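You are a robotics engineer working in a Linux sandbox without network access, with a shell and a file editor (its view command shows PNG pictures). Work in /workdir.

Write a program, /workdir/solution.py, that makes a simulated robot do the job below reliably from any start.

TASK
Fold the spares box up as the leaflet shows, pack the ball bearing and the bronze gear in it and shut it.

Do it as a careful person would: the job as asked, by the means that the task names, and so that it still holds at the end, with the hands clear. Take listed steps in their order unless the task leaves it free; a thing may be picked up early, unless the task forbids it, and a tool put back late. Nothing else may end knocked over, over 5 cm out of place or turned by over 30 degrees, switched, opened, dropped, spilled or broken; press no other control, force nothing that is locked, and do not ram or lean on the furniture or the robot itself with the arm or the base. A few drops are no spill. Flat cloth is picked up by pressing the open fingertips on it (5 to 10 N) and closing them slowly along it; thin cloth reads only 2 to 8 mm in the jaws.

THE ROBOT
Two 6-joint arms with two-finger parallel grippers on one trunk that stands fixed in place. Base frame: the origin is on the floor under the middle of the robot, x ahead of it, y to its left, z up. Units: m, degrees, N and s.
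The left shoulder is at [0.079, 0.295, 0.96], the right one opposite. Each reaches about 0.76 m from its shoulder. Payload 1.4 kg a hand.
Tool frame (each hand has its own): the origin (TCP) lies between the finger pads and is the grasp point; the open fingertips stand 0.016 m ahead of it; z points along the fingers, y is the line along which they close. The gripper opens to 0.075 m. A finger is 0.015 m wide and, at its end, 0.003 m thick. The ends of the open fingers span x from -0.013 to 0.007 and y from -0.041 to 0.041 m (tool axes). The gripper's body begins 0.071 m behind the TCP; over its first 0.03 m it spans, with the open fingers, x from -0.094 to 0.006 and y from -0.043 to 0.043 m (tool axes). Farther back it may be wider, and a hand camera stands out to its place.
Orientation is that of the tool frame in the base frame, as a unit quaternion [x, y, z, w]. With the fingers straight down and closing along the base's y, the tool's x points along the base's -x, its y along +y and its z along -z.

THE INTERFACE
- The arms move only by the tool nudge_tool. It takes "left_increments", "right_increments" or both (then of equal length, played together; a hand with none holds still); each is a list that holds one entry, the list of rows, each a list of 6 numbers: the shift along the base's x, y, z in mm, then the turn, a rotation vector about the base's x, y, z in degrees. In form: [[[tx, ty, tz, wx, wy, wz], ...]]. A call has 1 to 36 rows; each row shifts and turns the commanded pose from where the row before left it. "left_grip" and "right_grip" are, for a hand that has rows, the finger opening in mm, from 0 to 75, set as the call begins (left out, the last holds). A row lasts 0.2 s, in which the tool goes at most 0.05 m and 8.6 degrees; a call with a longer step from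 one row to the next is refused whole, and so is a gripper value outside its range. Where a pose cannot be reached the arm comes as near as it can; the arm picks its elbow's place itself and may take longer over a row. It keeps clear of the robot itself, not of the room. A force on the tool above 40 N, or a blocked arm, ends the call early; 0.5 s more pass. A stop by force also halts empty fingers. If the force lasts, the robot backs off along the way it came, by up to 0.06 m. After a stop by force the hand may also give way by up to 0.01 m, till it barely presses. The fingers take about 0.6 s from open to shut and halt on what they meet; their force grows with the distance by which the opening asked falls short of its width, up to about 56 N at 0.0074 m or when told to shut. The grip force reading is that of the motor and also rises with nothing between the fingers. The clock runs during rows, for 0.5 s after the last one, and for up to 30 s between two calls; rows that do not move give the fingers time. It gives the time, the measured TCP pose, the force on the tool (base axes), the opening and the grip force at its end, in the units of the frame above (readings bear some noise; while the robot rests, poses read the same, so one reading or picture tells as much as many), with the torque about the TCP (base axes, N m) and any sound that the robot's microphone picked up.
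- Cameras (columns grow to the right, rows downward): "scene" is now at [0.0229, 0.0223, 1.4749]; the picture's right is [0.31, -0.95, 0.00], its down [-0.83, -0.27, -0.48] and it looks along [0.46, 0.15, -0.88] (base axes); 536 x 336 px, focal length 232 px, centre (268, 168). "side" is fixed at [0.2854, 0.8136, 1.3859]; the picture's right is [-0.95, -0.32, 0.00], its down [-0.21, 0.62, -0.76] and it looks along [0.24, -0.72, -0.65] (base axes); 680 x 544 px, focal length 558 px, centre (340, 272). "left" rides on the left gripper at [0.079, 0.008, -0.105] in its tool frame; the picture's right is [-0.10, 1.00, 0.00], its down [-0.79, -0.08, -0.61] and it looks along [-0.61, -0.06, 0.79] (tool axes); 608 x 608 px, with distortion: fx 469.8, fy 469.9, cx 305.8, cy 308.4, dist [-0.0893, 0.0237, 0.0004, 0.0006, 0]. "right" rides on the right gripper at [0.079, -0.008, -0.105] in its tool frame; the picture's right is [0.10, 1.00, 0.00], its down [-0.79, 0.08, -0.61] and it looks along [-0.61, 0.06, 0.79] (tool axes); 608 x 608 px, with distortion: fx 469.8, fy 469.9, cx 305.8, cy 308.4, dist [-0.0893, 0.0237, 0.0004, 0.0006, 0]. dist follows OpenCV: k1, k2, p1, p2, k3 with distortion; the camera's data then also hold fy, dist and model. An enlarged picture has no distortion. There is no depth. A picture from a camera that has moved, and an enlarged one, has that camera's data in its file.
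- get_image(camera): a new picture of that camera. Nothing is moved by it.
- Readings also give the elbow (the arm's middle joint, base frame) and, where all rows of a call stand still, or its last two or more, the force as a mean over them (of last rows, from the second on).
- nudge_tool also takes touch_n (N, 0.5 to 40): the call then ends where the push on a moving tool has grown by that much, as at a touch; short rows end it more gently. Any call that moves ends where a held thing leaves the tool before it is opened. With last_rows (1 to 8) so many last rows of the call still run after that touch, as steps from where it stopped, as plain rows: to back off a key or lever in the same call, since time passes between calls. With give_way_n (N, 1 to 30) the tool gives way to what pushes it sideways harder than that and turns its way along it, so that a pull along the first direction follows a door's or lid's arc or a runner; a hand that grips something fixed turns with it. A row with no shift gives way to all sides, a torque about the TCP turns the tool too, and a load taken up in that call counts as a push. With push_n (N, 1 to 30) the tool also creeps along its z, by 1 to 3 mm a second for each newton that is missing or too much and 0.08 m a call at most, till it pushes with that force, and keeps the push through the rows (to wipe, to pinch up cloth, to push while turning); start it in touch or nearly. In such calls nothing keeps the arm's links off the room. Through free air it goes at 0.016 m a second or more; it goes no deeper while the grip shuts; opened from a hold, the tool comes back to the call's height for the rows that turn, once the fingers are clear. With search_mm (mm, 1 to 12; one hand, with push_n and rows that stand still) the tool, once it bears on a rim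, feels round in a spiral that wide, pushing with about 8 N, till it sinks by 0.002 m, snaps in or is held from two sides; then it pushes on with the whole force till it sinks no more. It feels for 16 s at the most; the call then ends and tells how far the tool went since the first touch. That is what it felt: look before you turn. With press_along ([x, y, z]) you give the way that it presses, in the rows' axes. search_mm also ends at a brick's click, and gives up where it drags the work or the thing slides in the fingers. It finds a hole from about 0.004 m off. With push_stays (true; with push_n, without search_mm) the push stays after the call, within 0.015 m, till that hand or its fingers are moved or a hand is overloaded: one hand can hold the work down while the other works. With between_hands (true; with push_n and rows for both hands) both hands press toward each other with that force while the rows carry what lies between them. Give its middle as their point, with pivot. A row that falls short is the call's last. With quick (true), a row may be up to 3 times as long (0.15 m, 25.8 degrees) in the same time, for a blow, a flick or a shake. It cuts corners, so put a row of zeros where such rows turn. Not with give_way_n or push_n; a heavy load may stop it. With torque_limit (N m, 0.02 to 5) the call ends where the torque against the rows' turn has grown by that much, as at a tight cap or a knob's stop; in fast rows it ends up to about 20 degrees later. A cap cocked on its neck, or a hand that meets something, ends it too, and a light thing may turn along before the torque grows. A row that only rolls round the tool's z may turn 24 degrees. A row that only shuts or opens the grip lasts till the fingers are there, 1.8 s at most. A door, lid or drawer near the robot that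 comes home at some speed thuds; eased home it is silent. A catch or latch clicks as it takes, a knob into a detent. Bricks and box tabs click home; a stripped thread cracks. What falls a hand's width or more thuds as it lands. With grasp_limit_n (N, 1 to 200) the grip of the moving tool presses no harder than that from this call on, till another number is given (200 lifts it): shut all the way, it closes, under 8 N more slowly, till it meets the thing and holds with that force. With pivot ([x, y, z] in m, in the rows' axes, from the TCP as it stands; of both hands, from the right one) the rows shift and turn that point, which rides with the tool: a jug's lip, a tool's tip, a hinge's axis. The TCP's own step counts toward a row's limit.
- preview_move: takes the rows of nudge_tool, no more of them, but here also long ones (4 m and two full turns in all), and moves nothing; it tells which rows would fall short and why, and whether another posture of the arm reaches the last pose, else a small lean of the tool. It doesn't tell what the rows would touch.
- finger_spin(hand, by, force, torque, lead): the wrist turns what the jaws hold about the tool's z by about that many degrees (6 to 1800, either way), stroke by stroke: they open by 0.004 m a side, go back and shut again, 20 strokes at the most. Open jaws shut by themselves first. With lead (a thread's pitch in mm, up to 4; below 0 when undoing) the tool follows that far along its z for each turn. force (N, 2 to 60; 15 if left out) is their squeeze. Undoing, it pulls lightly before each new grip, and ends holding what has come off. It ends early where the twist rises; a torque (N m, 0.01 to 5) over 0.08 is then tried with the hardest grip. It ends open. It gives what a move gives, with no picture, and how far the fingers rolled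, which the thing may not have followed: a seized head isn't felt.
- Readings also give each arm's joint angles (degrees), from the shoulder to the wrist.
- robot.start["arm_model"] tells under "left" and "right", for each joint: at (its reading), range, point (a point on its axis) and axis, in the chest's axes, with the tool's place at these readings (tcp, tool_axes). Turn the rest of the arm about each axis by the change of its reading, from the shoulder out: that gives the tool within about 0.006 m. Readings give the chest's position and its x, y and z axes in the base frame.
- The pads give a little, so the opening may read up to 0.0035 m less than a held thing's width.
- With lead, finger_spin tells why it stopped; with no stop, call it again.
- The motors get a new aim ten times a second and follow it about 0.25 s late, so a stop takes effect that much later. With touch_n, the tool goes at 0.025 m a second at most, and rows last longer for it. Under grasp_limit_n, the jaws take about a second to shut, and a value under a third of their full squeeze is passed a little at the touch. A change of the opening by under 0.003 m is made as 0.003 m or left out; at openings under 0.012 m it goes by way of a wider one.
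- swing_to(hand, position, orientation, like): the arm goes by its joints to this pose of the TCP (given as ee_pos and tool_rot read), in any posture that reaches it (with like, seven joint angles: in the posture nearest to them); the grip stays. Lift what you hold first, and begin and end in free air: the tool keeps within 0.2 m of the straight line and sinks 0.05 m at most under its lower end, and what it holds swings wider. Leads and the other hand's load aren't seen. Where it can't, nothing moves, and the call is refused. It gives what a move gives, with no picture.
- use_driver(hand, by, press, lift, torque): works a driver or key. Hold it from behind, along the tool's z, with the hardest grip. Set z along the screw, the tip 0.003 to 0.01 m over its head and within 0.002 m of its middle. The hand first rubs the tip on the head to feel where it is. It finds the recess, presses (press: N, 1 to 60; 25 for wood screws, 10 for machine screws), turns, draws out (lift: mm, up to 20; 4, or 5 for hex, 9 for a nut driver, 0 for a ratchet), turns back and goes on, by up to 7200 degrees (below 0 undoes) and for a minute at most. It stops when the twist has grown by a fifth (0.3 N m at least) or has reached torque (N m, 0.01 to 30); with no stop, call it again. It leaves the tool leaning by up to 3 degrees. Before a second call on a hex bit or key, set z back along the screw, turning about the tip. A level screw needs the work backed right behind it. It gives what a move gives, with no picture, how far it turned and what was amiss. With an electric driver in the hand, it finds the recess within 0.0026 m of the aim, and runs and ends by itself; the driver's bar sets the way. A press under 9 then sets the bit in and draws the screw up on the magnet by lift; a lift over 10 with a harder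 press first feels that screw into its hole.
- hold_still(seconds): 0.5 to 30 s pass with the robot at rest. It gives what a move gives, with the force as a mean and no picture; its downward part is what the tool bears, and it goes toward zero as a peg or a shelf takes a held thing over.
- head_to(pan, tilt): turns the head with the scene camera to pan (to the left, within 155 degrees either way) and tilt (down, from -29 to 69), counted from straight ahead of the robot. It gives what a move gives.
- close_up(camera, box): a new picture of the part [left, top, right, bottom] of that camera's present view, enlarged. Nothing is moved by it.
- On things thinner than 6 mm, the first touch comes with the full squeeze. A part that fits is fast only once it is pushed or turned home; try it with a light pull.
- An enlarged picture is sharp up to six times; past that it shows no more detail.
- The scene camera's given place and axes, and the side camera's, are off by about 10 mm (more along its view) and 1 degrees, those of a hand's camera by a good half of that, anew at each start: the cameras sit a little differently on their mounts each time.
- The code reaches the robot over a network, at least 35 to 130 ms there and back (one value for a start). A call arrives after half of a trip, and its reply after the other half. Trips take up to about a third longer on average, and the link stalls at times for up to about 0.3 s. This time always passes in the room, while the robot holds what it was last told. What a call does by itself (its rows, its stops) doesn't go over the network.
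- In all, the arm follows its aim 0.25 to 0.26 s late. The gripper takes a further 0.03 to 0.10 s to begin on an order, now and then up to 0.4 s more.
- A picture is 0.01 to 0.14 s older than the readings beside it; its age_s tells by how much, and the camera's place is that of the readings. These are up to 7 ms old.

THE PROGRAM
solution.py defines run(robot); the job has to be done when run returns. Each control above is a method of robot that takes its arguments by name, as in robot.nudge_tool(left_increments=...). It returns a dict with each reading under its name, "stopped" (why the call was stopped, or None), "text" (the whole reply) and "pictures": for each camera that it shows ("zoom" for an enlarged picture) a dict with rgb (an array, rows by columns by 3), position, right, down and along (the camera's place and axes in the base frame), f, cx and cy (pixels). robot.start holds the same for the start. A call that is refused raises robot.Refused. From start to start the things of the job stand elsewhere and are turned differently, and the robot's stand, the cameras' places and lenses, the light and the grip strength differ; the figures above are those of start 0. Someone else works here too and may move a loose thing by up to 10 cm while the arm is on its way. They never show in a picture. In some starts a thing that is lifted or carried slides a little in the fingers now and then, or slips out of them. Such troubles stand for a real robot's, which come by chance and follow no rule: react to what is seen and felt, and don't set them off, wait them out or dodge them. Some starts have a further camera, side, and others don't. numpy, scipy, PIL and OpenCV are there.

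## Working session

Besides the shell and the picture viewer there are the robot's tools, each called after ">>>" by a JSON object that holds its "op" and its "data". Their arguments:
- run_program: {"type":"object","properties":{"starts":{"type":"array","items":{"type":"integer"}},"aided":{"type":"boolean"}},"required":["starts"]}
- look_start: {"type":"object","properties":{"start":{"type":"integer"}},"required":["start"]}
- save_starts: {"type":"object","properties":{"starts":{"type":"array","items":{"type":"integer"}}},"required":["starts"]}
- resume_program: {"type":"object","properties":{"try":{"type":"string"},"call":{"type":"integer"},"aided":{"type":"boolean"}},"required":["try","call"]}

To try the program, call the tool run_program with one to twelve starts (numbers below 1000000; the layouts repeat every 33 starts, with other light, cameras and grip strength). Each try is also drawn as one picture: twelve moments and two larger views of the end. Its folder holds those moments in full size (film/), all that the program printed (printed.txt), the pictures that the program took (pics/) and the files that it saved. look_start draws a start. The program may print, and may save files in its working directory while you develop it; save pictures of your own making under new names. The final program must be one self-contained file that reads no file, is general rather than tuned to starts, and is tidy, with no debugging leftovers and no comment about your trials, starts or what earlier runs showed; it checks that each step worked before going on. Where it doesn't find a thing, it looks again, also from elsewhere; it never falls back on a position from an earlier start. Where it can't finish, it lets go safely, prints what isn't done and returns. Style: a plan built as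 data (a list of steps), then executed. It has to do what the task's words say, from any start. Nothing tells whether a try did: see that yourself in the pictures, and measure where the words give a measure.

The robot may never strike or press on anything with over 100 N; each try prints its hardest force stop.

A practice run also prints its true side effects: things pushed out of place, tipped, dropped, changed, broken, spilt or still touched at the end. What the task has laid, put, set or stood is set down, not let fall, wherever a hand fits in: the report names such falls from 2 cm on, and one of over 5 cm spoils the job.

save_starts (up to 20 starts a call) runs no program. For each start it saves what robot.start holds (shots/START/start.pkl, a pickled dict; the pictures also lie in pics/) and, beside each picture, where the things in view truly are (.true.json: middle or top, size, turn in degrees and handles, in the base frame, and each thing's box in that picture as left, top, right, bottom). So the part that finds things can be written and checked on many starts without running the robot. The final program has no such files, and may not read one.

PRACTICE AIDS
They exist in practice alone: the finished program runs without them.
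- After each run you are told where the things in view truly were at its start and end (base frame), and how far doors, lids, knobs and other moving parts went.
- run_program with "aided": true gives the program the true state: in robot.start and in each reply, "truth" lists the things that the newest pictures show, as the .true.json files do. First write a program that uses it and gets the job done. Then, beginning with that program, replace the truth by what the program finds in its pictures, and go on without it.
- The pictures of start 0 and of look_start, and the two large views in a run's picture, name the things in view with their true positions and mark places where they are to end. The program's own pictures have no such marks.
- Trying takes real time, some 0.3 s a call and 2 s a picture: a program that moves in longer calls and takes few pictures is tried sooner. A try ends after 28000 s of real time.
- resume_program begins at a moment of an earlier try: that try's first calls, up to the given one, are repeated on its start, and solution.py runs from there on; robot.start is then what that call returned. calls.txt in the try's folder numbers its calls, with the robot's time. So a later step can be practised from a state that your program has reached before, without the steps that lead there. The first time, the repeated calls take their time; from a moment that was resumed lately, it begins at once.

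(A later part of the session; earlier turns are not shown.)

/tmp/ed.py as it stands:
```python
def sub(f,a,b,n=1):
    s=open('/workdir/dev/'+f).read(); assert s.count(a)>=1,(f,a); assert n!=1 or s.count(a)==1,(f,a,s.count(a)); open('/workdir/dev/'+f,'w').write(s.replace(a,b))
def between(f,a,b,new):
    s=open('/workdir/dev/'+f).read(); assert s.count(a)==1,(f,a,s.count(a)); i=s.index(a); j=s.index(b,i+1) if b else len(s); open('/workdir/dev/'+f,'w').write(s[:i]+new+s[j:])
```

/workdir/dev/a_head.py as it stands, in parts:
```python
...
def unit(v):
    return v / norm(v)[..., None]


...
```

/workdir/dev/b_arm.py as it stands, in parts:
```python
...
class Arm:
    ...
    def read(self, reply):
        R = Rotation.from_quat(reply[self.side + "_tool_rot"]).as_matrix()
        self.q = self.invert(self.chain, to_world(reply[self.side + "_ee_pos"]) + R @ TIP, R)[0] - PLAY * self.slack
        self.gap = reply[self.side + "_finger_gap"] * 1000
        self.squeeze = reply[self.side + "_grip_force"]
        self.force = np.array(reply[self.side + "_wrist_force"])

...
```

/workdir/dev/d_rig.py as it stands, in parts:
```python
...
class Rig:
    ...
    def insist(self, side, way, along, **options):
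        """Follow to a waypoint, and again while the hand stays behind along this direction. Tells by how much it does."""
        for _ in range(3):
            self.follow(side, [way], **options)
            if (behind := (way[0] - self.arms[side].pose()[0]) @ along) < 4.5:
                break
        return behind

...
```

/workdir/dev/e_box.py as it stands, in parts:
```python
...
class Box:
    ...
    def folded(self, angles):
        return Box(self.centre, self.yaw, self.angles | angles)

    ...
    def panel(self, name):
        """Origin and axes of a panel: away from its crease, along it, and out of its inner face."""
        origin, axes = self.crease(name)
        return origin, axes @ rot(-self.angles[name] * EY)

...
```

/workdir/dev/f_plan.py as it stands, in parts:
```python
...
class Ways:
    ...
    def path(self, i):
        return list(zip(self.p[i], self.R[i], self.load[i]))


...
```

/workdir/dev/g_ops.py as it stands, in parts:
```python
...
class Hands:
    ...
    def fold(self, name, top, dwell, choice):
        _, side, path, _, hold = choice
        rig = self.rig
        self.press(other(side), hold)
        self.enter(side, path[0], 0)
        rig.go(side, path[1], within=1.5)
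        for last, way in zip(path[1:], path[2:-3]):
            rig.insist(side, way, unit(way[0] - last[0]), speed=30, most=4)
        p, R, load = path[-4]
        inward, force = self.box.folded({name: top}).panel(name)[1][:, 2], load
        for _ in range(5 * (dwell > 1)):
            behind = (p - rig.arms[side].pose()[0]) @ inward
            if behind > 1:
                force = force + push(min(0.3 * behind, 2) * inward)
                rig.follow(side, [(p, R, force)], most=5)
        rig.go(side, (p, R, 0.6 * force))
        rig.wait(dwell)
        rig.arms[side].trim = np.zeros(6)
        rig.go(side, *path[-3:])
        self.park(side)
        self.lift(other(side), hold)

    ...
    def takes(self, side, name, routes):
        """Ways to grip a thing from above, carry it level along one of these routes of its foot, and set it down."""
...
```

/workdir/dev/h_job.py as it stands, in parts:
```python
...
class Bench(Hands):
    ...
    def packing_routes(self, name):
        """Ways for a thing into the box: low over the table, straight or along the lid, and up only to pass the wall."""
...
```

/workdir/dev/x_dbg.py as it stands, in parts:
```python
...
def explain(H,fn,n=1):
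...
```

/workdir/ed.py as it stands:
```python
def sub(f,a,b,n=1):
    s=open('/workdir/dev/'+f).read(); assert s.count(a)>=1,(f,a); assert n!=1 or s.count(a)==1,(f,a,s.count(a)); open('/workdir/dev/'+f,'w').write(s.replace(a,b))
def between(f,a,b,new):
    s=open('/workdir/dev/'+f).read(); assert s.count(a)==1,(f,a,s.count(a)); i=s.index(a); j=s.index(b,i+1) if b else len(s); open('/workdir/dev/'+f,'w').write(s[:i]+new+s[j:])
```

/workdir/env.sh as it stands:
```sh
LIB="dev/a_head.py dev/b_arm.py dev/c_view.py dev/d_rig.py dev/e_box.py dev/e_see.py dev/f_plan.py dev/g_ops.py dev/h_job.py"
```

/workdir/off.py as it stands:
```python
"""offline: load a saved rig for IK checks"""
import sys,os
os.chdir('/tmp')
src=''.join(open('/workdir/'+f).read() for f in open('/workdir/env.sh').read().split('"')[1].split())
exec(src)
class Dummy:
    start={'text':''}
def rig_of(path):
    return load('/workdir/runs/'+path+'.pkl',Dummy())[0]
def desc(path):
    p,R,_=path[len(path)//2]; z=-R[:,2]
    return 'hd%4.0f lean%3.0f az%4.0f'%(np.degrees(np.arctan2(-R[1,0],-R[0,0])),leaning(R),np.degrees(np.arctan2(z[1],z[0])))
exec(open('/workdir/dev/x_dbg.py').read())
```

```bash
cd /workdir; cat dev/x_dbg.py dev/driver.py fake.py; cat dev/d_rig.py
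```

```text
import pickle, copy, os, time
T0=time.time()
np.set_printoptions(precision=1, suppress=True, linewidth=200)
LOG=open('log.txt','w')
def log(*a): print(*a,file=LOG,flush=True)
LOC={'spares box':(0,0),'spares box lid':(0,193.2),'spares box inner wall':(0,-150.8),'spares box front wall':(0,-99.1),'spares box back wall':(0,99.2),'spares box lid flap':(0,282.5),'spares box left side':(-99.2,0),'spares box right side':(99.2,0),'spares box wall top':(0,-125.1),'spares box left back ear':(-99,98.7),'spares box right back ear':(99,98.7),'spares box left front ear':(-99,-101.7),'spares box right front ear':(99,-101.7),'spares box left lid wing':(-89,196.2),'spares box right lid wing':(89,196.2)}
def truth_flat(truth):
    T={t['name']:t for t in truth}
    A=np.array([complex(*LOC[k]) for k in LOC if k in T]); B=np.array([complex(*T[k]['centre'][:2]) for k in LOC if k in T])*1000
    yaw=np.angle(((B-B.mean())*np.conj(A-A.mean())).sum()); c=B.mean()-A.mean()*np.exp(1j*yaw)
    return vec(c.real,c.imag,0),np.degrees(yaw)
SHORT={'right side':'RS','left side':'LS','right back ear':'RBE','left back ear':'LBE','right front ear':'RFE','left front ear':'LFE','front wall':'FW','wall top':'TOP','inner wall':'IW','back wall':'BW','lid':'LID','lid flap':'FLAP','right lid wing':'RW','left lid wing':'LW'}
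class Spy:
    """wraps robot: counts calls, keeps truth"""
    def __init__(s,robot,n=0): s.r=robot; s.start=robot.start; s.n=n; s.T={}; s.take(robot.start)
    def take(s,r):
        s.fresh=set()
        for t in r.get('truth') or []: s.T[t['name']]=t; s.fresh.add(t['name'])
        if 'clock' in r: s.clock=r['clock']
        for l in r['text'].split('\n'):
            if any(w in l.lower() for w in('sound','heard','click','thud','microph')): log('   ##',l)
    def __getattr__(s,name):
        def f(**kw):
            r=getattr(s.r,name)(**kw); s.n+=1; s.take(r)
            if r.get('stopped'): log('   ## STOPPED',r['stopped'])
            return r
        return f
    def state(s):
        o=[]
        b=s.T.get('spares box')
        if b: o.append('box %s %s%s%s'%(to_world(b['centre']).round().astype(int).tolist(),b['yaw'],' tilt %s'%b['tilt'] if b['tilt'] else '','' if 'spares box' in s.fresh else '?'))
        for k,v in SHORT.items():
            t=s.T.get('spares box '+k)
            if t and abs(t['now'])>0.5: o.append('%s %.0f%s'%(v,t['now'],'' if 'spares box '+k in s.fresh else '?'))
        return ' '.join(o)
def save(obj,rig,name):
    r=rig.robot; rig.robot=None
    def strip(o): return o
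    import io
    class P(pickle.Pickler):
        def reducer_override(s,o):
            if type(o).__name__ in CLASSES and not isinstance(o,type): return (list,(),None,iter(['@',type(o).__name__,o.__dict__]))
            return NotImplemented
    with open(name+'.pkl','wb') as f: P(f).dump((obj,r.n,r.T))
    rig.robot=r
CLASSES=('Arm','View','Rig','Box','Bench','Table')
def load(path,robot):
    obj,n,T=pickle.load(open(path,'rb')); memo={}
    def fix(o):
        if isinstance(o,list) and len(o)==3 and isinstance(o[0],str) and o[0]=='@':
            if id(o) not in memo:
                c=globals()[o[1]]; x=c.__new__(c); memo[id(o)]=x; x.__dict__.update(fix(o[2]))
            return memo[id(o)]
        if isinstance(o,dict): return {k:fix(v) for k,v in o.items()}
        if isinstance(o,list): return [fix(v) for v in o]
        if isinstance(o,tuple): return tuple(fix(v) for v in o)
        return o
    spy=Spy(robot,n); spy.T={**T,**spy.T}
    return fix(obj),spy
def truth_box(spy,old=None):
    """Box from the newest truth"""
    T=spy.T; ang={k:T['spares box '+k]['now'] for k in PANELS if 'spares box '+k in T}
    b=Box((0,0),0,ang); A=[];B=[]
    for k in PANELS:
        n='spares box'+('' if k=='base' else ' '+k)
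        if n in spy.fresh:
            x,y=LOC[n]; p=b.at(k,x,y,1.5); A.append(complex(*p[:2])); B.append(complex(*T[n]['centre'][:2])*1000)
    A=np.array(A);B=np.array(B)
    if len(A)<4: return old
    yaw=np.angle(((B-B.mean())*np.conj(A-A.mean())).sum()); c=B.mean()-A.mean()*np.exp(1j*yaw)
    return Box((c.real,c.imag),np.degrees(yaw),ang)
def tipforce(arm):
    """force at the tips from joint deflection, assuming a point contact"""
    p,R,axes,points=arm.chain(arm.q); J=cross(axes,p-points); w=1/(STIFFNESS*arm.friction(arm.q))
    return np.linalg.lstsq(J*w[:,None],(arm.command-arm.q-arm.sag)*STIFFNESS*w,rcond=None)[0]
def desc(path):
    p,R=path[len(path)//2][:2]; z=-R[:,2]
    return 'hd%4.0f lean%3.0f az%4.0f'%(np.degrees(np.arctan2(-R[1,0],-R[0,0])),leaning(R),np.degrees(np.arctan2(z[1],z[0])))
DEBUG=0
def why(H,side,path,gaps,boxes,touched):
    """per-stage marks of one path"""
    arm=H.rig.arms[side]; gaps=np.broadcast_to(gaps,len(path))
    for k,((p,R,l),gap,box) in enumerate(zip(path,gaps,boxes)):
        q=arm.solve(p[None],R[None]); P,RR,ax,pts=arm.true_chain(q); balls=arm.balls(P,RR,ax,pts); f=finger_points(gap)
        o=['q',q[0].round(),'table %.0f(%d)'%((balls[0,:,2]-RADII).min(),(balls[0,:,2]-RADII).argmin()),'room %.0f(%d)'%((H.table.room(balls)[0]-RADII).min(),(H.table.room(balls)[0]-RADII).argmin()),'fin %.0f'%(P[:,2]+(RR[:,2]@f[f[:,2]<-20].T).min(1))[0]]
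        for points in H.obstacles(box,touched if 0<k<len(path)-1 else ()):
            if len(points):
                a,b=hand_distances(P,RR,gap,points); r=cKDTree(points).query(balls[0,10:])[0]-RADII[10:]
                o.append('| f%.0f b%.0f r%.0f(%d)'%(a[0],b[0],r.min(),r.argmin()+10))
        print('  ',k,*o)
def explain(H,fn,n=1):
    old=H.ways
    def ways(side,w,gaps,boxes,touched,**o):
        r=old(side,w,gaps,boxes,touched,**o); print(side,len(r.score),r.score[:3],r.marks[:1]*1.0)
        if not len(r.score):
            P,R,l=stacked(w); m=np.broadcast_to(o.get('merit',1),len(P)); arm=H.rig.arms[side]; mg=arm.margin(arm.solve(P,R)).min(1)
            i=np.argmax(np.minimum(m,(mg-4)/14)); print('merit',m[i],m.max(),'margin',mg[i],desc(list(zip(P[i],R[i],l[i])))); why(H,side,list(zip(P[i],R[i],l[i])),gaps,boxes,touched)
        for i in range(min(n,len(r.score))): print(desc(r.path(i))); why(H,side,r.path(i),gaps,boxes,touched)
        return r
    H.ways=ways
    try: return fn()
    finally: del H.ways


import traceback
RESUME=None; STOP=None; FILM=(); PATCH=None; QUIT=None; LIMIT=2600
class Quit(BaseException): pass
filming=None
cv2.setNumThreads(1)
def stamp(b): return '%4d %4.0f w%4.0f'%(b.rig.robot.n,b.rig.robot.clock,time.time()-T0)
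def fn_name(f):
    a=''
    while hasattr(f,'func'): a=' '.join(SHORT.get(x,str(x)) for x in f.args if isinstance(x,(str,int,float))); f=f.func
    return f.__name__+' '+a
def compare(b,tag=''):
    spy=b.rig.robot; box=b.box; t=truth_box(spy) if spy.T else None
    o=['   box (%.0f %.0f %.0f)'%(*box.centre[:2],box.yaw)]
    if t: o.append('d(%.1f %.1f %.1f)'%(*(box.centre-t.centre)[:2],wrap(box.yaw-t.yaw)))
    tb=spy.T.get('spares box')
    if tb and tb['tilt']: o.append('TILT %s'%tb['tilt'])
    for k,v in SHORT.items():
        tr=spy.T.get('spares box '+k); a=box.angles[k]
        if tr:
            if (abs(tr['now'])>1.5 or abs(a)>1.5) and not (b.latched() and k in LATCHED and abs(tr['now']-a)<5): o.append('%s %.0f/%.0f%s%s'%(v,a,tr['now'],'' if 'spares box '+k in spy.fresh else '?','!' if abs(a-tr['now'])>8 else ''))
        elif abs(a)>1.5: o.append('%s %.0f'%(v,a))
    log(stamp(b),*o,'ag %.2f'%b.agreement,tag)
def wrapm(cls,name):
    old=getattr(cls,name)
    def deco(f):
        setattr(cls,name,lambda s,*a,**k: f(old,s,*a,**k)); return f
    return deco
def snap(b,name,cam='side'):
    try: p=b.rig.robot.get_image(camera=cam)['pictures'][cam]
    except Exception: p=b.rig.robot.get_image(camera='scene')['pictures']['scene']
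    cv2.imwrite(name+'.jpg',np.asarray(p['rgb'])[:,:,::-1])
@wrapm(Bench,'close_view')
def _(old,s,*boxes):
    r=old(s,*boxes); s.rig.robot.view=r; return r
@wrapm(Bench,'look')
def _(old,s,expected,*a,**k):
    t=time.process_time(); spy=s.rig.robot; before=s.box
    try: old(s,expected,*a,**k)
    finally:
        if QUIT and QUIT(s): s.quit=True
        compare(s,'%.1fs'%(time.process_time()-t)); v=spy.view[0]; tb=truth_box(spy) if spy.T else None
        cv2.imwrite('v%04d.png'%spy.n,v.rgb[:,:,::-1]); desc_=lambda b: b and (b.centre,b.yaw,b.angles)
        pickle.dump(({k:x for k,x in v.__dict__.items() if k not in('rgb','smooth')},desc_(before),desc_(expected),desc_(s.box),desc_(tb),s.things),open('v%04d.pkl'%spy.n,'wb'))
@wrapm(Bench,'find_things')
def _(old,s,*a,**k):
    old(s,*a,**k); T=s.rig.robot.T
    log(stamp(s),'   things',*['%s %s'%(n[-4:],p.round())+(' d%s'%(p-to_world(T[n]['centre'])+THINGS[n][1]/2*EZ).round() if n in T else '') for n,p in s.things.items()])
@wrapm(Bench,'locate_head')
def _(old,s):
    r=old(s); compare(s,'head %s'%r); return r
@wrapm(Bench,'calibrate')
def _(old,s,*a):
    old(s,*a); log(stamp(s),'   sightings',[(len(a.sightings),a.tips_seen is not None) for a in s.rig.arms.values()],'front %.0f'%s.table.front)
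@wrapm(Bench,'best_place')
def _(old,s,station,plan):
    t=time.process_time(); r=old(s,station,plan); log(stamp(s),'   place %.2f (%.0f %.0f %.0f) %.0fs'%(r[0],*r[1].centre[:2],r[1].yaw,time.process_time()-t)); return r
@wrapm(Bench,'attempt')
def _(old,s,act,*a):
    def f(*a):
        c=a[-1]
        if c.side: log(stamp(s),'  >',fn_name(act),'%.2f'%c.score,c.side[0].upper(),desc(c.path),'' if c.second is None else c.second if np.isscalar(c.second) else '| '+desc(c.second))
        global filming
        if s.rig.robot.clock>LIMIT or getattr(s,'quit',0): raise Quit()
        if any(fn_name(act).startswith(x) for x in FILM): keep(s,None); filming=s,c.side
        try: act(*a)
        except Failed as e:
            log(stamp(s),'   TROUBLE',e,[(x.name,x.lineno) for x in traceback.extract_tb(e.__traceback__) if x.name not in('f','<lambda>','go','move','send','stopped')]); snap(s,'t%04d'%s.rig.robot.n); raise
        finally: filming=None
    old(s,f,*a)
def frame(tag,sides):
    b,side=filming; rig=b.rig; spy=rig.robot; Rb=rot_z(b.box.yaw); o=[]; cam=FILM_CAM or side
    pic=spy.get_image(camera=cam)['pictures'][cam]; name='f%04d'%spy.n; cv2.imwrite(name+'.jpg',np.asarray(pic['rgb'])[:,:,::-1])
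    for h in sides:
        a=rig.arms[h]; p,R=a.pose(); e=p-a.goal[0] if a.goal else p*0
        o.append('%s p%s e%s r%s F%s g%.1f s%.0f'%(h[0].upper(),(p-b.box.centre)@Rb,e@Rb,(rotvec(R@a.goal[1].T)@Rb).round() if a.goal else '',(tipforce(a)@Rb).round(),a.gap,a.squeeze))
    log('    ',name,tag,*o,' '.join('%s %.0f'%(v,spy.T['spares box '+k]['now']) for k,v in SHORT.items() if v in WATCH and 'spares box '+k in spy.fresh))
FILM_CAM=None; WATCH=('FW','TOP','IW','RFE','LFE','RS','LS')
for nm in('follow','grip'):
    @wrapm(Rig,nm)
    def _(old,s,side,*a,nm=nm,**k):
        try: old(s,side,*a,**k)
        finally:
            if filming: frame(nm[0],[side])
@wrapm(Rig,'settle')
def _(old,s,side,*a,**k):
    try: old(s,side,*a,**k)
    except Failed:
        a=s.arms[side]; log('   settle miss',a.pose()[0],'goal',a.goal and a.goal[0],'force',a.force,'tip',tipforce(a)); raise
    if filming and filming[1]==side: frame('s',[side])
_execute=execute
def execute(bench,step,*a):
    if not step.done(): log(stamp(bench),'==',step.title)
    r=_execute(bench,step,*a)
    if not r: log(stamp(bench),'NOT DONE',step.title)
    return r
def keep(bench,k):
    views=[v for v in [bench.rig.scene]+[a.tips_seen[0] for a in bench.rig.arms.values() if a.tips_seen] if v]
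    for v in views[1:]: v.rgb=v.smooth=None
    st,rp=bench.station,bench.rig.reply; bench.station=st and tuple(st); bench.rig.reply=None
    save((bench,k),bench.rig,'k%04d'%bench.rig.robot.n); bench.station,bench.rig.reply=st,rp
def run(robot):
    log('wall',time.strftime('%X'))
    if RESUME:
        (bench,k),spy=load('/workdir/runs/'+RESUME+'.pkl',robot); bench.rig.robot=spy; bench.rig.reply=robot.start
        bench.station=next((s for s in(FLAT,TRAY,LID,SHUT) if bench.station and s[0]==bench.station[0] and len(s[2])==len(bench.station[2])),None)
        if PATCH:
            call,k=PATCH; spy.n=call; d=pickle.load(open('/workdir/runs/%s/v%04d.pkl'%(RESUME.split('/')[0],call),'rb')); bench.box=Box(*d[3]); bench.things=d[5]
            bench.rig.note(robot.start)
            for a in bench.rig.arms.values(): a.exact=False
            bench.park()
    else: bench,k=Bench(Rig(Spy(robot))),0
    plan=build_plan(bench)
    if isinstance(k,str): k=[s.title for s in plan].index(k)
    try:
        for step in plan[k:]:
            if STOP and STOP in step.title: break
            if not step.done(): keep(bench,step.title)
            if not execute(bench,step) and step.needed: break
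        else: log('ALL DONE')
    except Quit: log('QUIT')
    except Exception: log(traceback.format_exc()[-1200:])
    keep(bench,step.title); snap(bench,'end'); log(stamp(bench),bench.rig.robot.state()); log('wall',time.strftime('%X'))
"""planning-only dry run: python3 fake.py start..."""
import os,sys; os.environ['OMP_NUM_THREADS']='1'; os.environ['OPENBLAS_NUM_THREADS']='1'
exec(open('/workdir/off.py').read())
import json
def log(*a): print(*a,flush=True)
class Fake:
    n=0; clock=0; T={}
    Refused=KeyError
    def __init__(s,n): s.start=pickle.load(open(f'/workdir/shots/{n}/start.pkl','rb'))
def send(s,commands,grips=None,**o):
    for side,g in (grips or {}).items(): s.arms[side].opening=g; s.arms[side].gap=g if g else 53 if s.holding else 0; s.arms[side].squeeze=10
    for side,c in commands.items(): a=s.arms[side]; a.command=c[-1]; a.q=a.wanted.copy()
    s.robot.n+=1; s.robot.clock+=0.5+0.2*len(c)
Rig.send=send; Rig.holding=False; Rig.settle=lambda *a,**k:None; Rig.hand_view=lambda *a:None
def wait(s,t): s.robot.clock+=t
Rig.wait=wait
def survey(s,pan):
    import glob
    T=[t for f in glob.glob(f'/workdir/shots/{N}/pics/*.true.json') for t in (lambda j: j if isinstance(j,list) else j['things'])(json.load(open(f)))]
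    c,yaw=truth_flat(T); s.box=Box(c,yaw); T={t['name']:t for t in T}
    s.things={n:to_world(T[n]['centre'])*[1,1,0] for n in THINGS if n in T}
    for n in THINGS: s.things.setdefault(n,vec(400+100*len(s.things),-380,0))
    v=View(s.rig.robot.start['pictures']['scene']); s.table=Table.__new__(Table)
    tp=[t for k,t in T.items() if 'table' in k or 'bench' in k]
    s.table.front=FRONT.get(N,280); s.table.end=-480; cells=Table.LOW+10*np.stack(np.indices((100,140,50)),-1); x,y,z=np.moveaxis(cells,-1,0)
    filled=(x<175)&(z<145)|(x>800)|(y<-480)
    s.table.distances=10*(ndimage.distance_transform_edt(~filled)-0.5); s.park()
    log('START',N,s.box.centre,'%.0f'%yaw,s.things)
FRONT={}
Bench.survey=survey
def look(s,e): s.box=e
Bench.look=look; Bench.find_things=lambda s:None; Bench.locate_head=lambda s:True
def calibrate(s,poses):
    for a in s.rig.arms.values(): a.sightings+=[0]*len(poses); a.tips_seen=(1,)
Bench.calibrate=calibrate; Bench.sees=lambda s,name,*a: s.things[name]
_take=Bench.take
def take(s,name,sees,c):
    s.rig.holding=True; _take(s,name,sees,c); s.rig.holding=False; p,R,_=c.path[-2]; s.things[name]=(p+R@PAD)*[1,1,0]
Bench.take=take
_slide=Bench.slide
def slide(s,c): _slide(s,c)
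def look(s,e):
    for n,p in s.things.items():
        if s.inside(p,70): s.things[n]=e.centre+rot_z(e.yaw-s.box.yaw)@(p-s.box.centre)
    s.box=e
Bench.look=look
_roll=Bench.roll
def roll(s,c): _roll(s,c); s.rig.clicks=2
Bench.roll=roll
def fn_name(f):
    a=''
    while hasattr(f,'func'): a=' '.join(SHORT.get(x,str(x)) for x in f.args if isinstance(x,(str,int,float))); f=f.func
    return f.__name__+' '+a
_att=Bench.attempt
def attempt(s,act,*a):
    c=a[-1]
    if c.side and fn_name(act)[:3]!='act': print('%s:%.2f%s'%(fn_name(act).strip().replace(' ','_')[:12],c.score,c.side[0].upper()),end=' ',flush=True)
    _att(s,act,*a)
Bench.attempt=attempt
_bp=Bench.best_place
def best_place(s,st,plan):
    t=time.time(); r=_bp(s,st,plan); print('\n [place %.2f (%.0f %.0f %.0f) %.0fs]'%(r[0],*r[1].centre[:2],r[1].yaw,time.time()-t),end=' '); return r
Bench.best_place=best_place
def dry(n):
    global N,B; N=n; t=time.time(); B=Bench(Rig(Fake(N)))
    for step in build_plan(B):
        if not execute(B,step) and step.needed: print('\nNOT DONE',step.title,B.box.centre,B.box.yaw,B.things); break
    print('\nsim %.0f s, calls %d, cpu %.0f'%(B.rig.robot.clock,B.rig.robot.n,time.time()-t))
if __name__=='__main__':
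    for n in sys.argv[1:]: dry(int(n))
# ---------------------------------------------------------------- motion

NO_LOAD = np.zeros(6)
EASE = vec(0.35, 0.1, 0.02, 0)         # what is left of a move's last step after each of its closing rows


def push(force, offset=np.zeros(3)):
    """The load of a force that acts at this offset from the middle of the fingertips."""
    force, offset = np.broadcast_arrays(force, offset)
    return np.concatenate([force, cross(offset, force)], -1)


def hand_axes(fingers, x):
    """Tool axes with the fingers along one direction and the camera's side toward another."""
    z = unit(fingers)
    x = unit(x - z * dot(z, x)[..., None])
    return np.stack(np.broadcast_arrays(x, cross(z, x), z), -1)


def down(heading, lean=(0, 0, 0)):
    """Fingers down, their broad back toward this heading; lean is the angle and way by which the wrist leans over."""
    return rot(np.cross(EZ, lean)) @ rot_z(heading) @ np.diag([-1.0, 1, -1])


class Rig:
    """Moves the hands along true poses, and takes pictures."""

    def __init__(self, robot):
        self.robot = robot
        self.arms = {side: Arm(robot.start, side) for side in HANDS}
        self.scene = None
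        self.reply = robot.start
        self.clicks = 0

    def send(self, commands, grips=None, **options):
        """Play joint commands, given for each hand as lists of equal length."""
        for side, gap in (grips or {}).items():
            self.arms[side].opening = gap
        rows = {side: [] for side in commands}
        for step in zip(*commands.values()):
            starts = [self.arms[side].command for side in commands]
            whole = np.array([self.arms[side].row_to(q) for side, q in zip(commands, step)])
            parts = int(max(np.linalg.norm(whole[:, :3], axis=1).max() / 45, np.linalg.norm(whole[:, 3:], axis=1).max() / 8)) + 1
            for side, q0, q1 in zip(commands, starts, step):
                self.arms[side].command = q0
                rows[side] += [self.arms[side].row_to(q0 + (q1 - q0) * (i + 1) / parts).tolist() for i in range(parts)]
        for first in range(0, len(rows[side]), 36):
            call = {side + "_increments": [part[first:first + 36]] for side, part in rows.items()}
            call.update({side + "_grip": float(gap) for side, gap in (grips or {}).items()})
            reply = self.robot.nudge_tool(**call, **options)
            self.note(reply)
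            short = [line for line in reply["text"].split("\n") if "out of reach" in line]
            if reply["stopped"] or short:
                self.stopped(commands, str(reply["stopped"] or short[0]))

    def stopped(self, moving, reason):
        """A stop puts the commands where the hands are. After a slip the hand that stood still presses on as it did."""
        slipped = "left the tool" in reason
        before = {side: [arm.command] for side, arm in self.arms.items() if side not in moving and slipped}
        for side, arm in self.arms.items():
            if side in moving or self.reply["stopped"]:
                arm.command, arm.exact = arm.q.copy(), False
                if side not in before:
                    arm.wanted, arm.offset, arm.give, arm.goal = arm.q.copy(), np.zeros(6), np.zeros(6), None
        if before:
            self.send(before)
        raise (Slipped if slipped else Failed)("a move was stopped: " + reason)

    def renew(self, side):
        """Tell the robot outright where a hand in free air is to be, so that its command is known again."""
        arm = self.arms[side]
        p, R = arm.chain(arm.command)[:2]
        self.note(self.robot.swing_to(hand=side, position=((p - R @ TIP + TABLE * EZ) / 1000).tolist(),
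                                      orientation=Rotation.from_matrix(R).as_quat().tolist()))
        arm.exact = True

    def note(self, reply):
        for arm in self.arms.values():
            arm.read(reply)
        self.reply = reply
        self.clicks += sum(line.count("click") for line in reply["text"].split("\n") if "heard" in line)

    def wait(self, seconds):
        self.note(self.robot.hold_still(seconds=seconds))

    def move(self, paths, speed=150, grips=None, rest=0, **options):
        """Lead hands through waypoints (place, axes[, force]) together, at this speed in mm/s."""
        commands = {side: [] for side in paths}
        now = {side: self.arms[side].goal or (*self.arms[side].pose(), NO_LOAD) for side in paths}
        steps = {side: [] for side in paths}
        legs = list(zip(*paths.values()))
        for ways in legs:
            last = ways is legs[-1]
            ways = {side: (*way, NO_LOAD)[:3] for side, way in zip(paths, ways)}
            turns = {side: rotvec(ways[side][1] @ now[side][1].T) for side in paths}
            count = 1 + int(max(max(np.linalg.norm(ways[side][0] - now[side][0]) / (0.2 * speed),
                                    np.linalg.norm(turns[side]) / 7,
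                                    np.linalg.norm((ways[side][2] - now[side][2])[:3]) / 4) for side in paths))
            for side in paths:
                (p0, R0, f0), (p1, _, f1) = now[side], ways[side]
                for t in np.r_[np.arange(1, count), count - (EASE if last else EASE[-1:])] / count:
                    q = self.arms[side].solve(p0 + t * (p1 - p0), rot(t * turns[side]) @ R0)
                    if self.arms[side].margin(q) < 1.5:
                        raise Failed(f"the {side} hand cannot reach {np.round(p1)}")
                    steps[side].append((q, f0 + t * (f1 - f0)))
            now = ways
        for side in paths:
            arm = self.arms[side]
            commands[side] = [arm.aim(q, force) for q, force in steps[side]]
            commands[side] += commands[side][-1:] * rest
            arm.goal = now[side]
        self.send(commands, grips, **options)

    def settle(self, side, within=1.2):
        """Correct a hand that is in free air till it reads at its goal. It does not press on where it meets something."""
        arm = self.arms[side]
        arm.learn_sag()
        before = np.inf
        for _ in range(6):
            miss = arm.pose()[0] - arm.goal[0]
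            if norm(miss) < within or (arm.force @ unit(miss) > 13 and norm(miss) > before - 1):
                break
            before = norm(miss)
            q0, q1 = arm.command, arm.correct(arm.solve(*arm.goal[:2]))
            self.send({side: [q0 + (q1 - q0) * t for t in (0.75, 0.93, 1)]})
        arm.wanted, arm.offset = arm.q.copy(), arm.command - arm.q
        if norm(arm.pose()[0] - arm.goal[0]) > 9:
            raise Failed(f"something is in the way of the {side} hand")

    def go(self, side, *ways, speed=150, grip=None, within=None, rest=0, **options):
        self.move({side: list(ways)}, speed, None if grip is None else {side: grip}, rest, **options)
        if within:
            self.settle(side, within=within)

    def follow(self, side, ways, speed=60, most=8, **options):
        """Lead a hand against a resistance, pushing harder where it stays behind, by up to about this many newtons."""
        for way in ways:
            self.go(side, way, speed=speed, **options)
            self.press_on(side, most)

    def insist(self, side, way, along, **options):
        """Follow to a waypoint, and again while the hand stays behind along this direction. Tells by how much it does."""
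        for _ in range(3):
            self.follow(side, [way], **options)
            if (behind := (way[0] - self.arms[side].pose()[0]) @ along) < 4.5:
                break
        return behind

    def press_on(self, side, most):
        arm = self.arms[side]
        arm.trim = arm.trim + 0.65 * (arm.wanted - arm.q)
        arm.trim *= min(1, 5 * most / (norm(arm.chain(arm.q + arm.trim)[0] - arm.chain(arm.q)[0]) + 0.01))

    def travel(self, goals, grips=None):
        """Take hands through free air to these postures, all joints turning evenly."""
        starts = {side: self.arms[side].wanted for side in goals}
        count = 3 + int(max(np.abs(goals[side] - starts[side]).max() for side in goals) / 6)
        commands = {}
        for side, q in goals.items():
            arm = self.arms[side]
            arm.trim, arm.goal = np.zeros(6), (*arm.true_chain(q)[:2], NO_LOAD)
            commands[side] = [arm.aim(starts[side] + t * (q - starts[side]), NO_LOAD)
                              for t in np.r_[np.arange(1, count), count - EASE] / count]
        self.send(commands, grips)

    def grip(self, side, gap, rows=3, **options):
        self.send({side: [self.arms[side].command] * rows}, {side: gap}, **options)

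    def turn_head(self, pan):
        self.note(self.robot.head_to(pan=pan, tilt=60))
        self.scene = View(self.robot.get_image(camera="scene")["pictures"]["scene"])

    def scene_view(self, low=None, high=None):
        """A picture from the head, placed where the camera truly is: the whole, or enlarged on a part of the room."""
        if low is None:
            view = View(self.robot.get_image(camera="scene")["pictures"]["scene"])
        else:
            size = vec(*self.scene.rgb.shape[1::-1])
            pixels = self.scene.project(np.array(list(product(*zip(low, high)))))
            part = np.r_[np.clip(pixels.min(0), 0, size - 30), np.clip(pixels.max(0), 30, size)]
            view = View(self.robot.close_up(camera="scene", box=part.astype(int).tolist())["pictures"]["zoom"])
        view.p, view.R = self.scene.p, self.scene.R
        return view

    def hand_view(self, side):
        """A picture of a hand's camera, placed where the camera truly is."""
        arm = self.arms[side]
        view = View(self.robot.get_image(camera=side)["pictures"][side])
        view.q = arm.joints_of(view)
        view.p, view.R = arm.camera_pose(view.q)
        return view

    def sight(self, side, view, points, ways):
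        """Learn the arm's errors from a picture of a known outline."""
        arm = self.arms[side]
        spread = locate_camera(view, points, ways, arm.camera[1].T @ -arm.camera[0])
        if spread is None:
            return False
        spread = 4 * spread + np.diag([0.7 ** 2] * 3 + [0.2 ** 2] * 3)
        arm.sightings.append((view.q, view.p, view.R, np.linalg.cholesky(np.linalg.inv(spread)).T))
        return True

    def sight_fingertips(self, side, view):
        """Find the open fingers' tips, once their camera has shown them against three backgrounds."""
        arm = self.arms[side]
        arm.views.append(view)
        corners = np.array([[6, way * (arm.gap / 2 + 1.4), 0] for way in (-1, 1)])
        offset, turn = arm.mount()
        if len(arm.views) >= 3 and (pixels := find_fingertips(arm.views, view.pixels((corners - offset) @ turn))) is not None:
            arm.tips_seen, arm.views = (view, corners, pixels), []
```

```bash
cd /workdir; python3 - <<'E'
exec(open('/workdir/ed.py').read())
sub('g_ops.py','''        for last, way in zip(path[1:], path[2:-3]):
            rig.insist(side, way, unit(way[0] - last[0]), speed=30, most=4)
        p, R, load = path[-4]
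        inward, force = self.box.folded({name: top}).panel(name)[1][:, 2], load
''','''        (p, R, force), inward = path[-4], self.box.folded({name: top}).panel(name)[1][:, 2]
        for last, way in zip(path[1:], path[2:-3]):
            rig.insist(side, way, unit(way[0] - last[0] + inward), speed=30, most=4)
''')
E
cat > /tmp/b.py <<'E'
exec(open('/workdir/off.py').read())
for f,name in (('095_start51/k0861','ball bearing'),('095_start35/k1086','bronze gear'),('095_start40/k1103','ball bearing'),('095_start78/k1061','ball bearing')):
    B,_=rig_of(f); B.rig.robot=None; t=time.time()
    print(f,B.box.centre,B.box.yaw,B.things,B.table.front,B.table.end,{k:round(v) for k,v in B.box.angles.items() if 'lid' in k or 'back w' in k})
    rs=B.packing_routes(name)
    for r in rs: print('  route',np.array(r)[2:4].round().tolist(),np.array(r)[-1].round())
    w=B.takes('right',name,rs); print(w.score,w.marks, time.time()-t)
    if f.startswith('095_start51') or f.startswith('095_start40'): explain(B,lambda:B.takes('right',name,rs))
E
python3 /tmp/b.py
```

```text
095_start51/k0861 [413.2 -30.6   0. ] 167.10000000000002 {'ball bearing': array([ 357., -430.,    0.]), 'bronze gear': array([ 438., -389.,    0.])} 307.0 -560.0 {'back wall': 33, 'lid': 0, 'lid flap': 41, 'right lid wing': 99, 'left lid wing': 96}
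  route [[375.0, -305.0, 26.0], [392.0, -179.0, 26.0]] [384. -26.   3.]
  route [[495.0, -347.0, 26.0], [551.0, -103.0, 26.0]] [384. -26.   3.]
  route [[473.0, -342.0, 26.0], [529.0, -98.0, 26.0]] [384. -26.   3.]
  route [[375.0, -305.0, 26.0], [392.0, -179.0, 26.0]] [442. -39.   3.]
  route [[495.0, -347.0, 26.0], [551.0, -103.0, 26.0]] [442. -39.   3.]
  route [[473.0, -342.0, 26.0], [529.0, -98.0, 26.0]] [442. -39.   3.]
[0.1] [[0.8 1.2 1.3 0.1]] 0.9754936695098877
right 1 [0.1] [[0.8 1.2 1.3 0.1]]
hd  60 lean 20 az-120
   0 q [-26.  17. 123.  31.  73. -53.] table 107(8) room 2(15) fin 84 | f12 b58 r159(12)
   1 q [-26.  27. 127.  17.  73. -53.] table 47(8) room 2(15) fin 24 | f12 b62 r143(10) | f11 b50 r105(12)
   2 q [-26.  22. 125.  23.  73. -53.] table 73(8) room 2(15) fin 50 | f12 b58 r150(10) | f10 b75 r127(12)
   3 q [-22.  24. 122.  23.  74. -50.] table 73(8) room 18(15) fin 50 | f12 b53 r135(10) | f9 b67 r119(12)
   4 q [-19.  27. 119.  23.  74. -47.] table 73(8) room 34(15) fin 50 | f12 b53 r120(10) | f12 b61 r112(11)
   5 q [-16.  29. 115.  25.  75. -46.] table 73(8) room 48(15) fin 50 | f12 b50 r107(10) | f12 b61 r103(11)
   6 q [-14.  32. 110.  27.  74. -46.] table 73(8) room 63(15) fin 50 | f11 b48 r98(10) | f12 b61 r99(11)
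   7 q [-11.  35. 105.  29.  74. -46.] table 73(8) room 60(11) fin 50 | f11 b48 r91(10) | f12 b80 r99(11)
   8 q [ -9.  38.  99.  31.  74. -46.] table 73(8) room 55(11) fin 50 | f12 b49 r90(10) | f12 b101 r99(11)
   9 q [ -7.  42.  93.  34.  74. -47.] table 73(8) room 58(11) fin 50 | f12 b52 r92(10) | f12 b121 r100(11)
   10 q [ -3.  43.  91.  34.  74. -45.] table 73(8) room 89(11) fin 50 | f12 b33 r80(10) | f12 b148 r104(11)
   11 q [  2.  44.  89.  35.  75. -43.] table 73(8) room 120(11) fin 50 | f12 b16 r63(12) | f12 b176 r115(11)
   12 q [  6.  46.  85.  36.  75. -41.] table 73(8) room 143(15) fin 50 | f12 b18 r48(12) | f12 b205 r132(11)
   13 q [ 10.  49.  80.  38.  75. -40.] table 73(8) room 169(15) fin 50 | f12 b20 r31(11) | f12 b236 r155(11)
   14 q [ 14.  52.  74.  41.  76. -38.] table 73(8) room 198(15) fin 50 | f12 b24 r25(11) | f12 b266 r180(11)
   15 q [ 18.  57.  66.  44.  76. -37.] table 73(8) room 210(20) fin 50 | f12 b48 r25(11) | f12 b298 r208(11)
   16 q [ 21.  62.  55.  49.  76. -37.] table 73(8) room 199(20) fin 50 | f12 b39 r36(11) | f12 b329 r238(11)
   17 q [ 21.  62.  54.  51.  75. -39.] table 78(8) room 199(20) fin 55 | f12 b44 r43(11) | f12 b331 r241(11)
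   18 q [ 21.  62.  52.  53.  75. -42.] table 83(8) room 199(20) fin 60 | f12 b50 r49(11) | f12 b331 r243(11)
   19 q [ 21.  62.  51.  55.  74. -44.] table 88(8) room 200(20) fin 64 | f12 b55 r56(11) | f12 b331 r247(11)
   20 q [ 21.  63.  49.  57.  73. -47.] table 93(8) room 200(20) fin 69 | f12 b61 r63(11) | f12 b330 r250(11)
   21 q [ 21.  63.  47.  59.  73. -50.] table 98(8) room 200(20) fin 74 | f12 b66 r69(11) | f12 b328 r255(11)
   22 q [ 20.  63.  45.  62.  72. -53.] table 102(8) room 200(20) fin 79 | f12 b71 r76(11) | f12 b325 r259(11)
   23 q [ 20.  64.  43.  64.  72. -55.] table 107(8) room 199(20) fin 84 | f12 b69 r83(11) | f12 b322 r263(11)
   24 q [ 22.  58.  55.  59.  72. -56.] table 107(8) room 208(20) fin 84 | f12 b72 r69(11) | f12 b324 r261(11)
   25 q [ 25.  53.  64.  54.  71. -56.] table 107(8) room 214(20) fin 84 | f12 b75 r57(11) | f12 b326 r260(11)
   26 q [ 27.  49.  71.  51.  71. -56.] table 107(8) room 219(20) fin 84 | f12 b72 r50(11) | f12 b330 r260(11)
   27 q [ 30.  45.  78.  48.  71. -56.] table 107(8) room 223(20) fin 84 | f12 b68 r49(11) | f12 b335 r263(11)
   28 q [ 32.  42.  83.  46.  71. -55.] table 107(8) room 211(7) fin 84 | f12 b66 r54(11) | f12 b343 r266(11)
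   29 q [ 35.  39.  89.  42.  72. -52.] table 107(8) room 187(7) fin 84 | f12 b65 r68(11) | f12 b353 r270(11)
   30 q [ 38.  36.  93.  40.  73. -49.] table 107(8) room 163(7) fin 84 | f12 b65 r83(11) | f12 b364 r277(11)
   31 q [ 38.  43.  97.  29.  73. -49.] table 50(8) room 161(7) fin 27 | f4 b21 r47(11) | f12 b344 r253(11)
   32 q [ 38.  36.  93.  40.  73. -49.] table 110(8) room 164(7) fin 87 | f12 b68 r85(11)
095_start35/k1086 [455.4  64.    0. ] 164.49999999999997 {'ball bearing': array([428.,  56.,   3.]), 'bronze gear': array([ 473., -388.,    0.])} 222.0 -600.0 {'back wall': 29, 'lid': 1, 'lid flap': 48, 'right lid wing': 97, 'left lid wing': 94}
  route [[467.0, -237.0, 26.0], [461.0, -86.0, 26.0]] [490.  75.   3.]
  route [[522.0, -256.0, 26.0], [589.0, -15.0, 26.0]] [490.  75.   3.]
  route [[255.0, -181.0, 26.0], [321.0, 60.0, 26.0]] [490.  75.   3.]
  route [[501.0, -250.0, 26.0], [568.0, -9.0, 26.0]] [490.  75.   3.]
[] [] 0.3847472667694092
095_start40/k1103 [418.8  34.3   0. ] 192.39999999999995 {'ball bearing': array([ 364., -383.,    0.]), 'bronze gear': array([ 463., -381.,    0.])} 257.0 -475.0 {'back wall': 35, 'lid': -1, 'lid flap': 53, 'right lid wing': 95, 'left lid wing': 98}
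  route [[382.0, -249.0, 26.0], [399.0, -114.0, 26.0]] [390.  26.   3.]
  route [[335.0, -281.0, 26.0], [281.0, -37.0, 26.0]] [390.  26.   3.]
  route [[628.0, -217.0, 26.0], [574.0, 27.0, 26.0]] [390.  26.   3.]
  route [[356.0, -276.0, 26.0], [302.0, -32.0, 26.0]] [390.  26.   3.]
  route [[606.0, -221.0, 26.0], [552.0, 23.0, 26.0]] [390.  26.   3.]
  route [[382.0, -249.0, 26.0], [399.0, -114.0, 26.0]] [449.  39.   3.]
  route [[335.0, -281.0, 26.0], [281.0, -37.0, 26.0]] [449.  39.   3.]
  route [[628.0, -217.0, 26.0], [574.0, 27.0, 26.0]] [449.  39.   3.]
  route [[356.0, -276.0, 26.0], [302.0, -32.0, 26.0]] [449.  39.   3.]
  route [[606.0, -221.0, 26.0], [552.0, 23.0, 26.0]] [449.  39.   3.]
[0.1] [[0.6 0.6 1.3 0.1]] 1.654991626739502
right 1 [0.1] [[0.6 0.6 1.3 0.1]]
hd -45 lean 40 az 135
   0 q [ -7.   1. 150.  -8. 115.  24.] table 102(11) room 42(0) fin 80 | f12 b90 r142(12)
   1 q [ -7.  17. 154. -28. 114.  24.] table 42(11) room 42(0) fin 20 | f12 b89 r124(15) | f11 b44 r100(12)
   2 q [ -7.   9. 153. -19. 114.  24.] table 68(11) room 42(0) fin 46 | f12 b105 r137(15) | f10 b64 r116(12)
   3 q [ -3.   9. 153. -17. 116.  27.] table 68(11) room 55(0) fin 46 | f12 b95 r122(15) | f9 b71 r125(12)
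   4 q [  0.   9. 153. -15. 118.  31.] table 68(11) room 66(11) fin 46 | f12 b85 r107(15) | f8 b79 r135(12)
   5 q [  4.   9. 153. -13. 120.  35.] table 68(11) room 65(11) fin 46 | f12 b75 r94(15) | f12 b86 r145(12)
   6 q [  8.   9. 152. -11. 122.  39.] table 68(11) room 64(11) fin 46 | f12 b65 r82(15) | f12 b94 r157(12)
   7 q [ 12.   9. 151.  -8. 124.  43.] table 68(11) room 62(11) fin 46 | f12 b55 r73(15) | f12 b101 r168(12)
   8 q [ 15.  10. 150.  -5. 125.  47.] table 68(11) room 61(11) fin 46 | f12 b45 r67(15) | f12 b108 r178(10)
   9 q [ 19.  11. 148.  -2. 126.  51.] table 68(11) room 60(11) fin 46 | f12 b35 r64(15) | f12 b116 r187(10)
   10 q [ 27.  13. 145.   5. 129.  61.] table 68(11) room 53(11) fin 46 | f12 b18 r69(15) | f12 b135 r211(10)
   11 q [ 35.  15. 140.  13. 130.  71.] table 68(11) room 45(11) fin 46 | f10 b14 r82(15) | f12 b155 r238(10)
   12 q [ 42.  19. 135.  21. 131.  80.] table 68(11) room 37(11) fin 46 | f12 b23 r99(10) | f12 b174 r266(10)
   13 q [ 48.  23. 128.  29. 130.  88.] table 68(11) room 30(11) fin 46 | f12 b39 r113(10) | f12 b193 r296(10)
   14 q [ 54.  28. 121.  36. 130.  95.] table 68(11) room 22(11) fin 46 | f12 b38 r118(15) | f12 b213 r327(10)
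   15 q [ 58.  32. 113.  43. 129. 100.] table 68(11) room 14(11) fin 46 | f12 b38 r114(15) | f12 b232 r359(10)
   16 q [ 62.  38. 104.  50. 128. 105.] table 68(11) room 6(11) fin 46 | f12 b38 r112(15) | f12 b251 r392(10)
   17 q [ 62.  37. 103.  50. 128. 105.] table 73(11) room 6(11) fin 51 | f12 b41 r116(15) | f12 b255 r394(10)
   18 q [ 62.  36. 103.  51. 128. 105.] table 78(11) room 6(11) fin 56 | f12 b42 r121(15) | f12 b259 r396(10)
   19 q [ 62.  36. 103.  52. 128. 105.] table 83(11) room 6(11) fin 61 | f12 b44 r126(15) | f12 b262 r398(10)
   20 q [ 62.  35. 103.  53. 128. 105.] table 88(11) room 6(11) fin 65 | f12 b46 r129(12) | f12 b266 r400(10)
   21 q [ 62.  34. 102.  54. 128. 105.] table 93(11) room 6(11) fin 70 | f12 b47 r131(11) | f12 b270 r402(10)
   22 q [ 62.  34. 102.  55. 128. 105.] table 98(11) room 6(11) fin 75 | f12 b50 r133(11) | f12 b274 r404(10)
   23 q [ 62.  33. 101.  56. 128. 105.] table 102(11) room 6(11) fin 80 | f12 b51 r135(11) | f12 b277 r406(10)
   24 q [ 60.  37.  96.  57. 129. 103.] table 102(11) room 27(11) fin 80 | f12 b51 r116(11) | f12 b272 r411(10)
   25 q [ 58.  40.  90.  58. 129. 100.] table 102(11) room 48(11) fin 80 | f12 b50 r99(11) | f12 b268 r416(10)
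   26 q [ 57.  44.  83.  59. 129.  98.] table 102(11) room 69(11) fin 80 | f12 b50 r84(11) | f12 b263 r423(10)
   27 q [ 55.  48.  76.  61. 130.  96.] table 102(11) room 90(11) fin 80 | f12 b50 r73(11) | f12 b258 r427(20)
   28 q [ 54.  52.  67.  64. 130.  95.] table 102(11) room 111(11) fin 80 | f12 b50 r67(11) | f12 b257 r416(20)
   29 q [ 52.  58.  57.  68. 130.  93.] table 102(11) room 132(11) fin 80 | f12 b50 r68(11) | f12 b266 r404(20)
   30 q [ 51.  65.  43.  74. 130.  92.] table 102(11) room 153(11) fin 80 | f12 b50 r71(11) | f12 b288 r387(20)
   31 q [ 51.  69.  49.  64. 130.  92.] table 45(11) room 138(20) fin 23 | f8 b12 r32(12) | f12 b288 r376(20)
   32 q [ 51.  65.  43.  74. 130.  92.] table 105(11) room 153(11) fin 83 | f12 b53 r73(11)
095_start78/k1061 [474.4 104.    0. ] 192.7 {'ball bearing': array([ 339., -409.,    0.]), 'bronze gear': array([ 442., -387.,    0.])} 267.0 -625.0 {'back wall': 33, 'lid': 2, 'lid flap': 45, 'right lid wing': 92, 'left lid wing': 98}
  route [[388.0, -225.0, 26.0], [436.0, -41.0, 26.0]] [446.  95.   3.]
  route [[392.0, -212.0, 26.0], [337.0, 32.0, 26.0]] [446.  95.   3.]
  route [[684.0, -146.0, 26.0], [629.0, 98.0, 26.0]] [446.  95.   3.]
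  route [[413.0, -207.0, 26.0], [358.0, 37.0, 26.0]] [446.  95.   3.]
  route [[663.0, -151.0, 26.0], [608.0, 93.0, 26.0]] [446.  95.   3.]
  route [[388.0, -225.0, 26.0], [436.0, -41.0, 26.0]] [504. 109.   3.]
  route [[392.0, -212.0, 26.0], [337.0, 32.0, 26.0]] [504. 109.   3.]
  route [[684.0, -146.0, 26.0], [629.0, 98.0, 26.0]] [504. 109.   3.]
  route [[413.0, -207.0, 26.0], [358.0, 37.0, 26.0]] [504. 109.   3.]
  route [[663.0, -151.0, 26.0], [608.0, 93.0, 26.0]] [504. 109.   3.]
[0.6] [[0.6 1.3 1.3 0.7]] 1.0524036884307861
```

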